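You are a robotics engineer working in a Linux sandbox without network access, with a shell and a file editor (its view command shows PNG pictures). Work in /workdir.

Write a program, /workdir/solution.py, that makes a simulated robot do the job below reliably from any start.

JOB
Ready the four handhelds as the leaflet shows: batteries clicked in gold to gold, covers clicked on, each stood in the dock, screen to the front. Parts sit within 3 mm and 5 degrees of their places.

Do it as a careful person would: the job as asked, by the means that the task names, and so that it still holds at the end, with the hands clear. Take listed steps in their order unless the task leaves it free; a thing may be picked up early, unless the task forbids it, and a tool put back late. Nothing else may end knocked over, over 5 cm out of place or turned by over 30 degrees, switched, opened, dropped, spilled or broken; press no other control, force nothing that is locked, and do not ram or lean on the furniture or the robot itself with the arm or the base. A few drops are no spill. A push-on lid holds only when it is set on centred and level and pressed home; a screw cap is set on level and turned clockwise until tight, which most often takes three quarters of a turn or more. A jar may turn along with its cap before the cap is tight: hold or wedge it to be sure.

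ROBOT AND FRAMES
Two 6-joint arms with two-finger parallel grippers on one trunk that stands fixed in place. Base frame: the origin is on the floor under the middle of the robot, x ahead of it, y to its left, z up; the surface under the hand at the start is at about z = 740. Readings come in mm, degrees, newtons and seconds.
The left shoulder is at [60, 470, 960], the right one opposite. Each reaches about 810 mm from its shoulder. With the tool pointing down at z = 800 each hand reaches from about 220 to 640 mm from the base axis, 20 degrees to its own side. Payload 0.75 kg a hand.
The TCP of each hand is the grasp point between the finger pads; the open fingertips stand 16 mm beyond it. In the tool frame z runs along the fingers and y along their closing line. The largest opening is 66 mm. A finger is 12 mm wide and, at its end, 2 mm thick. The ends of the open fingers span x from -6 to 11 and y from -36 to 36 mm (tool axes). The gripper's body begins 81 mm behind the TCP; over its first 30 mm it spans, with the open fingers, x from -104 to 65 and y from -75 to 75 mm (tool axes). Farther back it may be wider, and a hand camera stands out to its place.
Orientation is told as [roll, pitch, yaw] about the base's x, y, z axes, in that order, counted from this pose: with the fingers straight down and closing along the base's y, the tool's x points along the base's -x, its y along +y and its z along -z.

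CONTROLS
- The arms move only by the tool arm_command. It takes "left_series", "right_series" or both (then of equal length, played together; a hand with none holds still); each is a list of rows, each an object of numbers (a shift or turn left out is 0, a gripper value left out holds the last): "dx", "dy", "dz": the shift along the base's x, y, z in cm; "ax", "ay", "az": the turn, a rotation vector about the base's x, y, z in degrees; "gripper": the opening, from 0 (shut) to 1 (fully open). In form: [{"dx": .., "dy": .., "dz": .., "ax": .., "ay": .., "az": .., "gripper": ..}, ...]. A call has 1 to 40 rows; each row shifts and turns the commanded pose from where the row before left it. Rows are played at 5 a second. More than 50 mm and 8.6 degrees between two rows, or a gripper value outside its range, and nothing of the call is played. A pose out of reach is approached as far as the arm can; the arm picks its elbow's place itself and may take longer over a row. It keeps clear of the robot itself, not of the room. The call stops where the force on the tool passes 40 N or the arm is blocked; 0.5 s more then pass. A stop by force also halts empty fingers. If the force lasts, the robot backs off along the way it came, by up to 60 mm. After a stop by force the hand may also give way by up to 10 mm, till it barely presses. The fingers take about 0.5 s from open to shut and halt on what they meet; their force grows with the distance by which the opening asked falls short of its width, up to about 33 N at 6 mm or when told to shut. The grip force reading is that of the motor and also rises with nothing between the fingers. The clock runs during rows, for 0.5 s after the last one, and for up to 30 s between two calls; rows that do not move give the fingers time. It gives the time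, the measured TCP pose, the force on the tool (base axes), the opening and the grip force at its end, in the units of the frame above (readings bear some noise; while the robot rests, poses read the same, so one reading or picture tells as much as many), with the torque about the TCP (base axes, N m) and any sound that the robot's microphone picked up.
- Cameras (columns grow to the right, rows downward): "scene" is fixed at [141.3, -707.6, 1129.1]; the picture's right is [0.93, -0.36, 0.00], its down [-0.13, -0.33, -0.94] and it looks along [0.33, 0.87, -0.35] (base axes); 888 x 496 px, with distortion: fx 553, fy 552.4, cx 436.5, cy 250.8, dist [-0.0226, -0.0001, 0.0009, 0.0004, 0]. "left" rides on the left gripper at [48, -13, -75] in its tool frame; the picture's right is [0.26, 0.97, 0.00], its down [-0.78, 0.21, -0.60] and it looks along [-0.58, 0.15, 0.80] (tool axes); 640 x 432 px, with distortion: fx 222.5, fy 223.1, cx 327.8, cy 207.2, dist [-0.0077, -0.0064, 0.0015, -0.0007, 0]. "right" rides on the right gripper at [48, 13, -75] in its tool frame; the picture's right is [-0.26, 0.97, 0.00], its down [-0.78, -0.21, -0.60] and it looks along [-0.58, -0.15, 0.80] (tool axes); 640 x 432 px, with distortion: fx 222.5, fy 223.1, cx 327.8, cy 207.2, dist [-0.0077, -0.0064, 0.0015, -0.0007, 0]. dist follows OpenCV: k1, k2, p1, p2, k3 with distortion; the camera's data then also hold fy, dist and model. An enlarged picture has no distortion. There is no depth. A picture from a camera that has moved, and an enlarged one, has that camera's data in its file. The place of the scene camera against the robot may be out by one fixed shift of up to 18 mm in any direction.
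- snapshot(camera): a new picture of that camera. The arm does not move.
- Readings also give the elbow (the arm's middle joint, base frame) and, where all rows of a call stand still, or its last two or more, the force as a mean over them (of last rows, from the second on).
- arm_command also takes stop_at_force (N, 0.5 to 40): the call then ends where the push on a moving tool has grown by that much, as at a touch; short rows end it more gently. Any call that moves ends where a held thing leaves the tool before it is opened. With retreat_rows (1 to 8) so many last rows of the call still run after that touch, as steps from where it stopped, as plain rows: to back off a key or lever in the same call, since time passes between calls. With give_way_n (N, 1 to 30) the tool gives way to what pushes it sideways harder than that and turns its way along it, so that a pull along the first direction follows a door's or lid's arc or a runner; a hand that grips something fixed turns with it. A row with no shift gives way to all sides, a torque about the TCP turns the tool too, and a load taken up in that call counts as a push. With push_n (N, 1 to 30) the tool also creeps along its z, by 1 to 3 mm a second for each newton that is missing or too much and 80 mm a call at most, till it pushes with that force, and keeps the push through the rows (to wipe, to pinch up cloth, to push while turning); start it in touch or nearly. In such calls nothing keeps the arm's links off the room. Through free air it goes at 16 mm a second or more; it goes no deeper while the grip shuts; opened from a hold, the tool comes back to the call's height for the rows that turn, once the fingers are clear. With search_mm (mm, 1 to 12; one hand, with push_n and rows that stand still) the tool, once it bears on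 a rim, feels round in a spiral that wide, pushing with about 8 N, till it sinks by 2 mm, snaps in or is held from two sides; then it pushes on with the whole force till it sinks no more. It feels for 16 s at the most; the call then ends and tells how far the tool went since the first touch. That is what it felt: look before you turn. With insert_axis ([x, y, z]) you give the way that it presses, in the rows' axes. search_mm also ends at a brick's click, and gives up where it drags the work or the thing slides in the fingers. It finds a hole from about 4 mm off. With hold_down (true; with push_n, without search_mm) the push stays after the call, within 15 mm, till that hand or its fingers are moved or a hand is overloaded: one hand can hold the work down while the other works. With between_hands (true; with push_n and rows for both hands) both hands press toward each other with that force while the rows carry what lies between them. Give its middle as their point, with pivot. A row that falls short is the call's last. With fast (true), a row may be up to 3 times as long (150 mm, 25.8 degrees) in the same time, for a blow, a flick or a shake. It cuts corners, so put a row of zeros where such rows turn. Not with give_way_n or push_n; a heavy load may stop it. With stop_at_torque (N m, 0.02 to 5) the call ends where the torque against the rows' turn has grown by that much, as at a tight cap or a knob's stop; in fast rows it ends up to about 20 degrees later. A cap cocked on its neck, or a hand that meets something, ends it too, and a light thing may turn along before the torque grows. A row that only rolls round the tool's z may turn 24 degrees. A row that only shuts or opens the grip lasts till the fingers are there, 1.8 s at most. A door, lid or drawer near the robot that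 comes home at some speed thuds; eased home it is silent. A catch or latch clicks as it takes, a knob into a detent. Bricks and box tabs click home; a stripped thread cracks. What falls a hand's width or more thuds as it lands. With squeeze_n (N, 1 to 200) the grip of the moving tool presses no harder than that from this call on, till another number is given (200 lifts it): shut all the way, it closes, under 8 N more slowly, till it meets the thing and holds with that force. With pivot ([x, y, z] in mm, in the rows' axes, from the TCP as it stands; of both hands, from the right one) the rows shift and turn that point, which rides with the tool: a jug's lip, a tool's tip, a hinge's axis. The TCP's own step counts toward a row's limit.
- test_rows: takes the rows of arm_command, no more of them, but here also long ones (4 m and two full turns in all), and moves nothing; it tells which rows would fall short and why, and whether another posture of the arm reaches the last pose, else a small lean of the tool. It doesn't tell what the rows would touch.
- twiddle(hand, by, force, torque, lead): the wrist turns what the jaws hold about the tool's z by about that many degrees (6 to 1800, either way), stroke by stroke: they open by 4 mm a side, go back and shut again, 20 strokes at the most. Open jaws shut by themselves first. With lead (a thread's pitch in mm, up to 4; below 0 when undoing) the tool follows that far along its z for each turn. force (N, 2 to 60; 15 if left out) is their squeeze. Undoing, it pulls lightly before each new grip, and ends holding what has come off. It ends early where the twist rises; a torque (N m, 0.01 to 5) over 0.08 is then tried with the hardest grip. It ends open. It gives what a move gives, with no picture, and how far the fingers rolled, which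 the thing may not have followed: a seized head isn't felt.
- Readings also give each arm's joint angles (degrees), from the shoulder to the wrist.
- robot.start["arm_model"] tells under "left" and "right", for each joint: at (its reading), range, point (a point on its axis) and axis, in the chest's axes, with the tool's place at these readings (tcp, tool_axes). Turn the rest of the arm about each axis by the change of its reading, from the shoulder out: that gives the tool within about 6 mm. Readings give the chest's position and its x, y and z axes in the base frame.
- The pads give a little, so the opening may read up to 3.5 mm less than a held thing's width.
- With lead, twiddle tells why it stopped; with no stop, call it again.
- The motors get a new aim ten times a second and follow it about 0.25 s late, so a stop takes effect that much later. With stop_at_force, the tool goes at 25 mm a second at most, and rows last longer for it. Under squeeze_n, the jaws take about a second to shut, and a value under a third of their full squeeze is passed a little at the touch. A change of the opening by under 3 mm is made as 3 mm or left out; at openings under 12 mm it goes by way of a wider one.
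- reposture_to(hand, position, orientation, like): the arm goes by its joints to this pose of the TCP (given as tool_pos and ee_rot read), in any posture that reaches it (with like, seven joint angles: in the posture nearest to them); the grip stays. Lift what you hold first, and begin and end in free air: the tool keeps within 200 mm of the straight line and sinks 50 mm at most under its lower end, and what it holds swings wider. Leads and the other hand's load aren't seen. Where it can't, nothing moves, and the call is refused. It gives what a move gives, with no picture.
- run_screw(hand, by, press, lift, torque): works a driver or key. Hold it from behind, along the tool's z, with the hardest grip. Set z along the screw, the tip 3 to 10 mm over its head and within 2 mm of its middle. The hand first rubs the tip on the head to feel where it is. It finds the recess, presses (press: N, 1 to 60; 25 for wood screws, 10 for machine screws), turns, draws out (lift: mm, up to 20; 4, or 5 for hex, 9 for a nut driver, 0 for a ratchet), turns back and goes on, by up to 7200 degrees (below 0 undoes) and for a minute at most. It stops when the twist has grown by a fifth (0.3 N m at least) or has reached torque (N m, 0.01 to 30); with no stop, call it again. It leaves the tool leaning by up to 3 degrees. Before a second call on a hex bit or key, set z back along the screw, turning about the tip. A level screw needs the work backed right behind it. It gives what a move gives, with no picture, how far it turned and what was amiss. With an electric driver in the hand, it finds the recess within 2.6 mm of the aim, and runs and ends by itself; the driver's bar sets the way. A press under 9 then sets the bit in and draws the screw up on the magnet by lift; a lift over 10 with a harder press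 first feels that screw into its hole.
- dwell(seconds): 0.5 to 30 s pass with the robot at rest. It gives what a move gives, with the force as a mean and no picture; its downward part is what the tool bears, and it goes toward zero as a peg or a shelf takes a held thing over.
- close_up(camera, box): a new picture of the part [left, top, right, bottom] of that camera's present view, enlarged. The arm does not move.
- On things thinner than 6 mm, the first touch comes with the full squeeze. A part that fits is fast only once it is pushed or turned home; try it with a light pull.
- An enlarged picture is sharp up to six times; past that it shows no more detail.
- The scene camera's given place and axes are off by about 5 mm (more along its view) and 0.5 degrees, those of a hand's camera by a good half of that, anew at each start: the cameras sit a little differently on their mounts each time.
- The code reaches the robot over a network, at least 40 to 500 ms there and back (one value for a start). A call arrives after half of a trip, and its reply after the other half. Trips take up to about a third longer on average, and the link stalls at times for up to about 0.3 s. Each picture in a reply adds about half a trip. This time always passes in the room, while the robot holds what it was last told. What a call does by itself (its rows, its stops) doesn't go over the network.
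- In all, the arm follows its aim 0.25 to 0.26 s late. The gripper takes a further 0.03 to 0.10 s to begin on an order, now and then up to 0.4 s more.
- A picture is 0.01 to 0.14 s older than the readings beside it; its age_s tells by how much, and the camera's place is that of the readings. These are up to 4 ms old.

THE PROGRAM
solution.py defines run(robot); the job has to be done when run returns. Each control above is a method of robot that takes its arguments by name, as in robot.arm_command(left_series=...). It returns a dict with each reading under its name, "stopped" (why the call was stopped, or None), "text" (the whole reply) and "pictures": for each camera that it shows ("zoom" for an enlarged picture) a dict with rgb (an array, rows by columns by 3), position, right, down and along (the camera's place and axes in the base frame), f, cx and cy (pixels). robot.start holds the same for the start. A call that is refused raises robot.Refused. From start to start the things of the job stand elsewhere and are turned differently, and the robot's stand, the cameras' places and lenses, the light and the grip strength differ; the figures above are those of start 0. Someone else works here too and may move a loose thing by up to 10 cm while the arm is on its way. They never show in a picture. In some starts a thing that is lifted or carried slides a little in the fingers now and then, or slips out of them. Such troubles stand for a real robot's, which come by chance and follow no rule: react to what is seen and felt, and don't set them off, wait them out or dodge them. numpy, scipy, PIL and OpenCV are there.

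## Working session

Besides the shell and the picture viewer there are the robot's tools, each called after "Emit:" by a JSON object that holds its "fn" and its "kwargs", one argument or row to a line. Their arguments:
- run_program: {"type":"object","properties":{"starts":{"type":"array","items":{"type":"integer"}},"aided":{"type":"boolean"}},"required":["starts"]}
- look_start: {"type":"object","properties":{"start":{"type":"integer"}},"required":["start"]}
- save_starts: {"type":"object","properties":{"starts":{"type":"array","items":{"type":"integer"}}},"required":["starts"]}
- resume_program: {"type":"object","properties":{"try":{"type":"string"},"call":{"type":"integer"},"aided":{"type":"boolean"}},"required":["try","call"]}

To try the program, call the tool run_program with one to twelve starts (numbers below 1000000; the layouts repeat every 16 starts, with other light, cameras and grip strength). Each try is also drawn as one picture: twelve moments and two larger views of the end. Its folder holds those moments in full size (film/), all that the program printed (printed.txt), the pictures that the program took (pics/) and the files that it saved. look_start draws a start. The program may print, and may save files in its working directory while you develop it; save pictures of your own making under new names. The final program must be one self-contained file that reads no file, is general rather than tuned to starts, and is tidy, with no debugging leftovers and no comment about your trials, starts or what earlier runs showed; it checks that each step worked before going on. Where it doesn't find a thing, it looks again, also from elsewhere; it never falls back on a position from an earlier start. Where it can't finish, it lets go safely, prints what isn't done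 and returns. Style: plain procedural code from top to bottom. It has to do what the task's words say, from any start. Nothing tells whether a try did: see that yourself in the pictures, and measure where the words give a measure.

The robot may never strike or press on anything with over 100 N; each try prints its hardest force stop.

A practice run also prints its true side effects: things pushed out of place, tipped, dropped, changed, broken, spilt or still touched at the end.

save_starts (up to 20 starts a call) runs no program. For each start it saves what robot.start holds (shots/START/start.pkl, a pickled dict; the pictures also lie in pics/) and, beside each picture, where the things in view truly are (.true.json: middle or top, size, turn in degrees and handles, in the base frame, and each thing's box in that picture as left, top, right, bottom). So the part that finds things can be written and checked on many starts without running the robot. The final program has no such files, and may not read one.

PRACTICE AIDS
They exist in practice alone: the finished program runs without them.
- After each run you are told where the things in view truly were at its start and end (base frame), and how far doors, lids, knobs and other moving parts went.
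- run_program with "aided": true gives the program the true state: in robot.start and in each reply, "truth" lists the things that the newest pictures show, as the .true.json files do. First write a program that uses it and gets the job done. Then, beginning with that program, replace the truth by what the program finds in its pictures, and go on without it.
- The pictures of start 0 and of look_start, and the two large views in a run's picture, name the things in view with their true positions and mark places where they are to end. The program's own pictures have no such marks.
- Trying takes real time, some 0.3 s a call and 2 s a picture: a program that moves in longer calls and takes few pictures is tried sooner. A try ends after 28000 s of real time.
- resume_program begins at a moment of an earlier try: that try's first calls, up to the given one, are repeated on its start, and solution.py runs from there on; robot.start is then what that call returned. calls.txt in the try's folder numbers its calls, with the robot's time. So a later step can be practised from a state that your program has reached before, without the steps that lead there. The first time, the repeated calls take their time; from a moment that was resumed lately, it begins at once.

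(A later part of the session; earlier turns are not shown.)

View /workdir/dev/v.png

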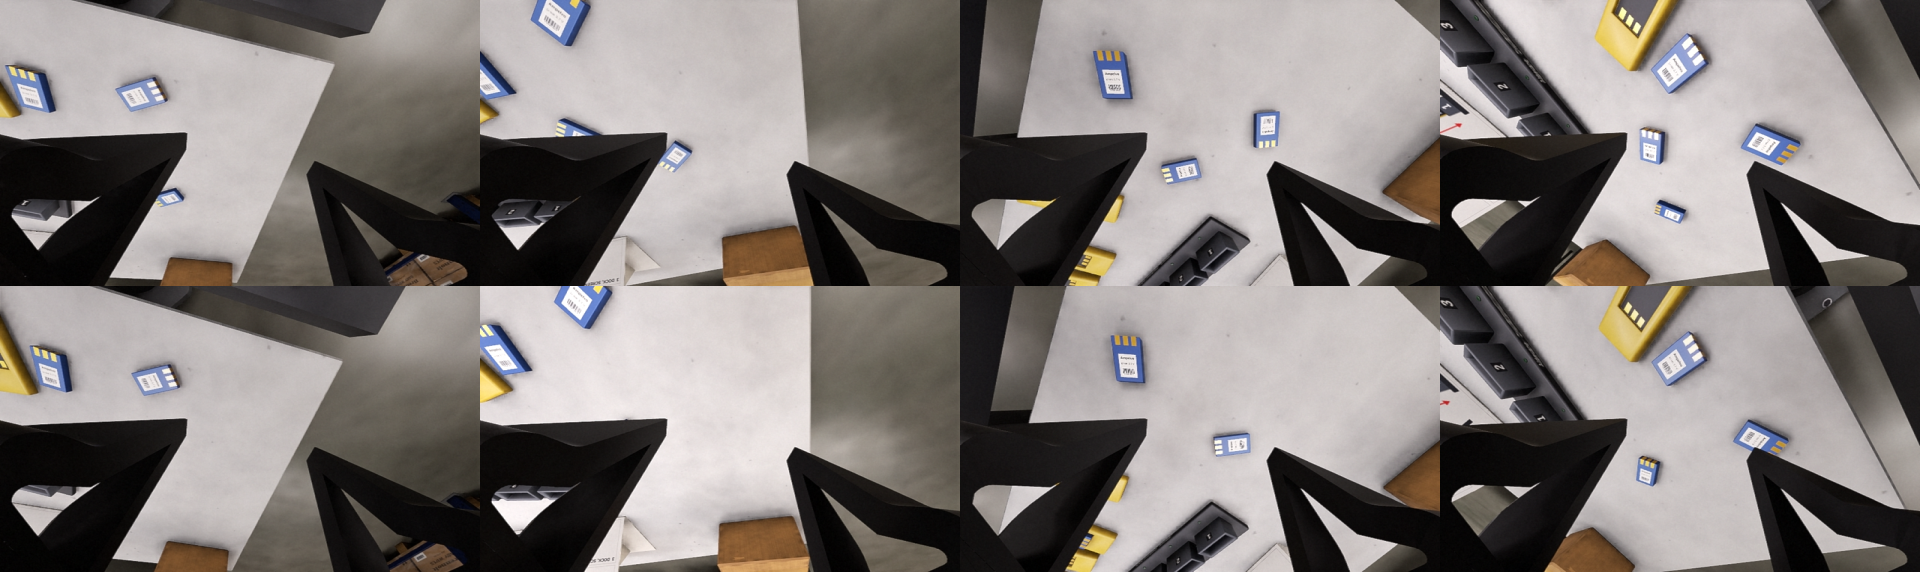

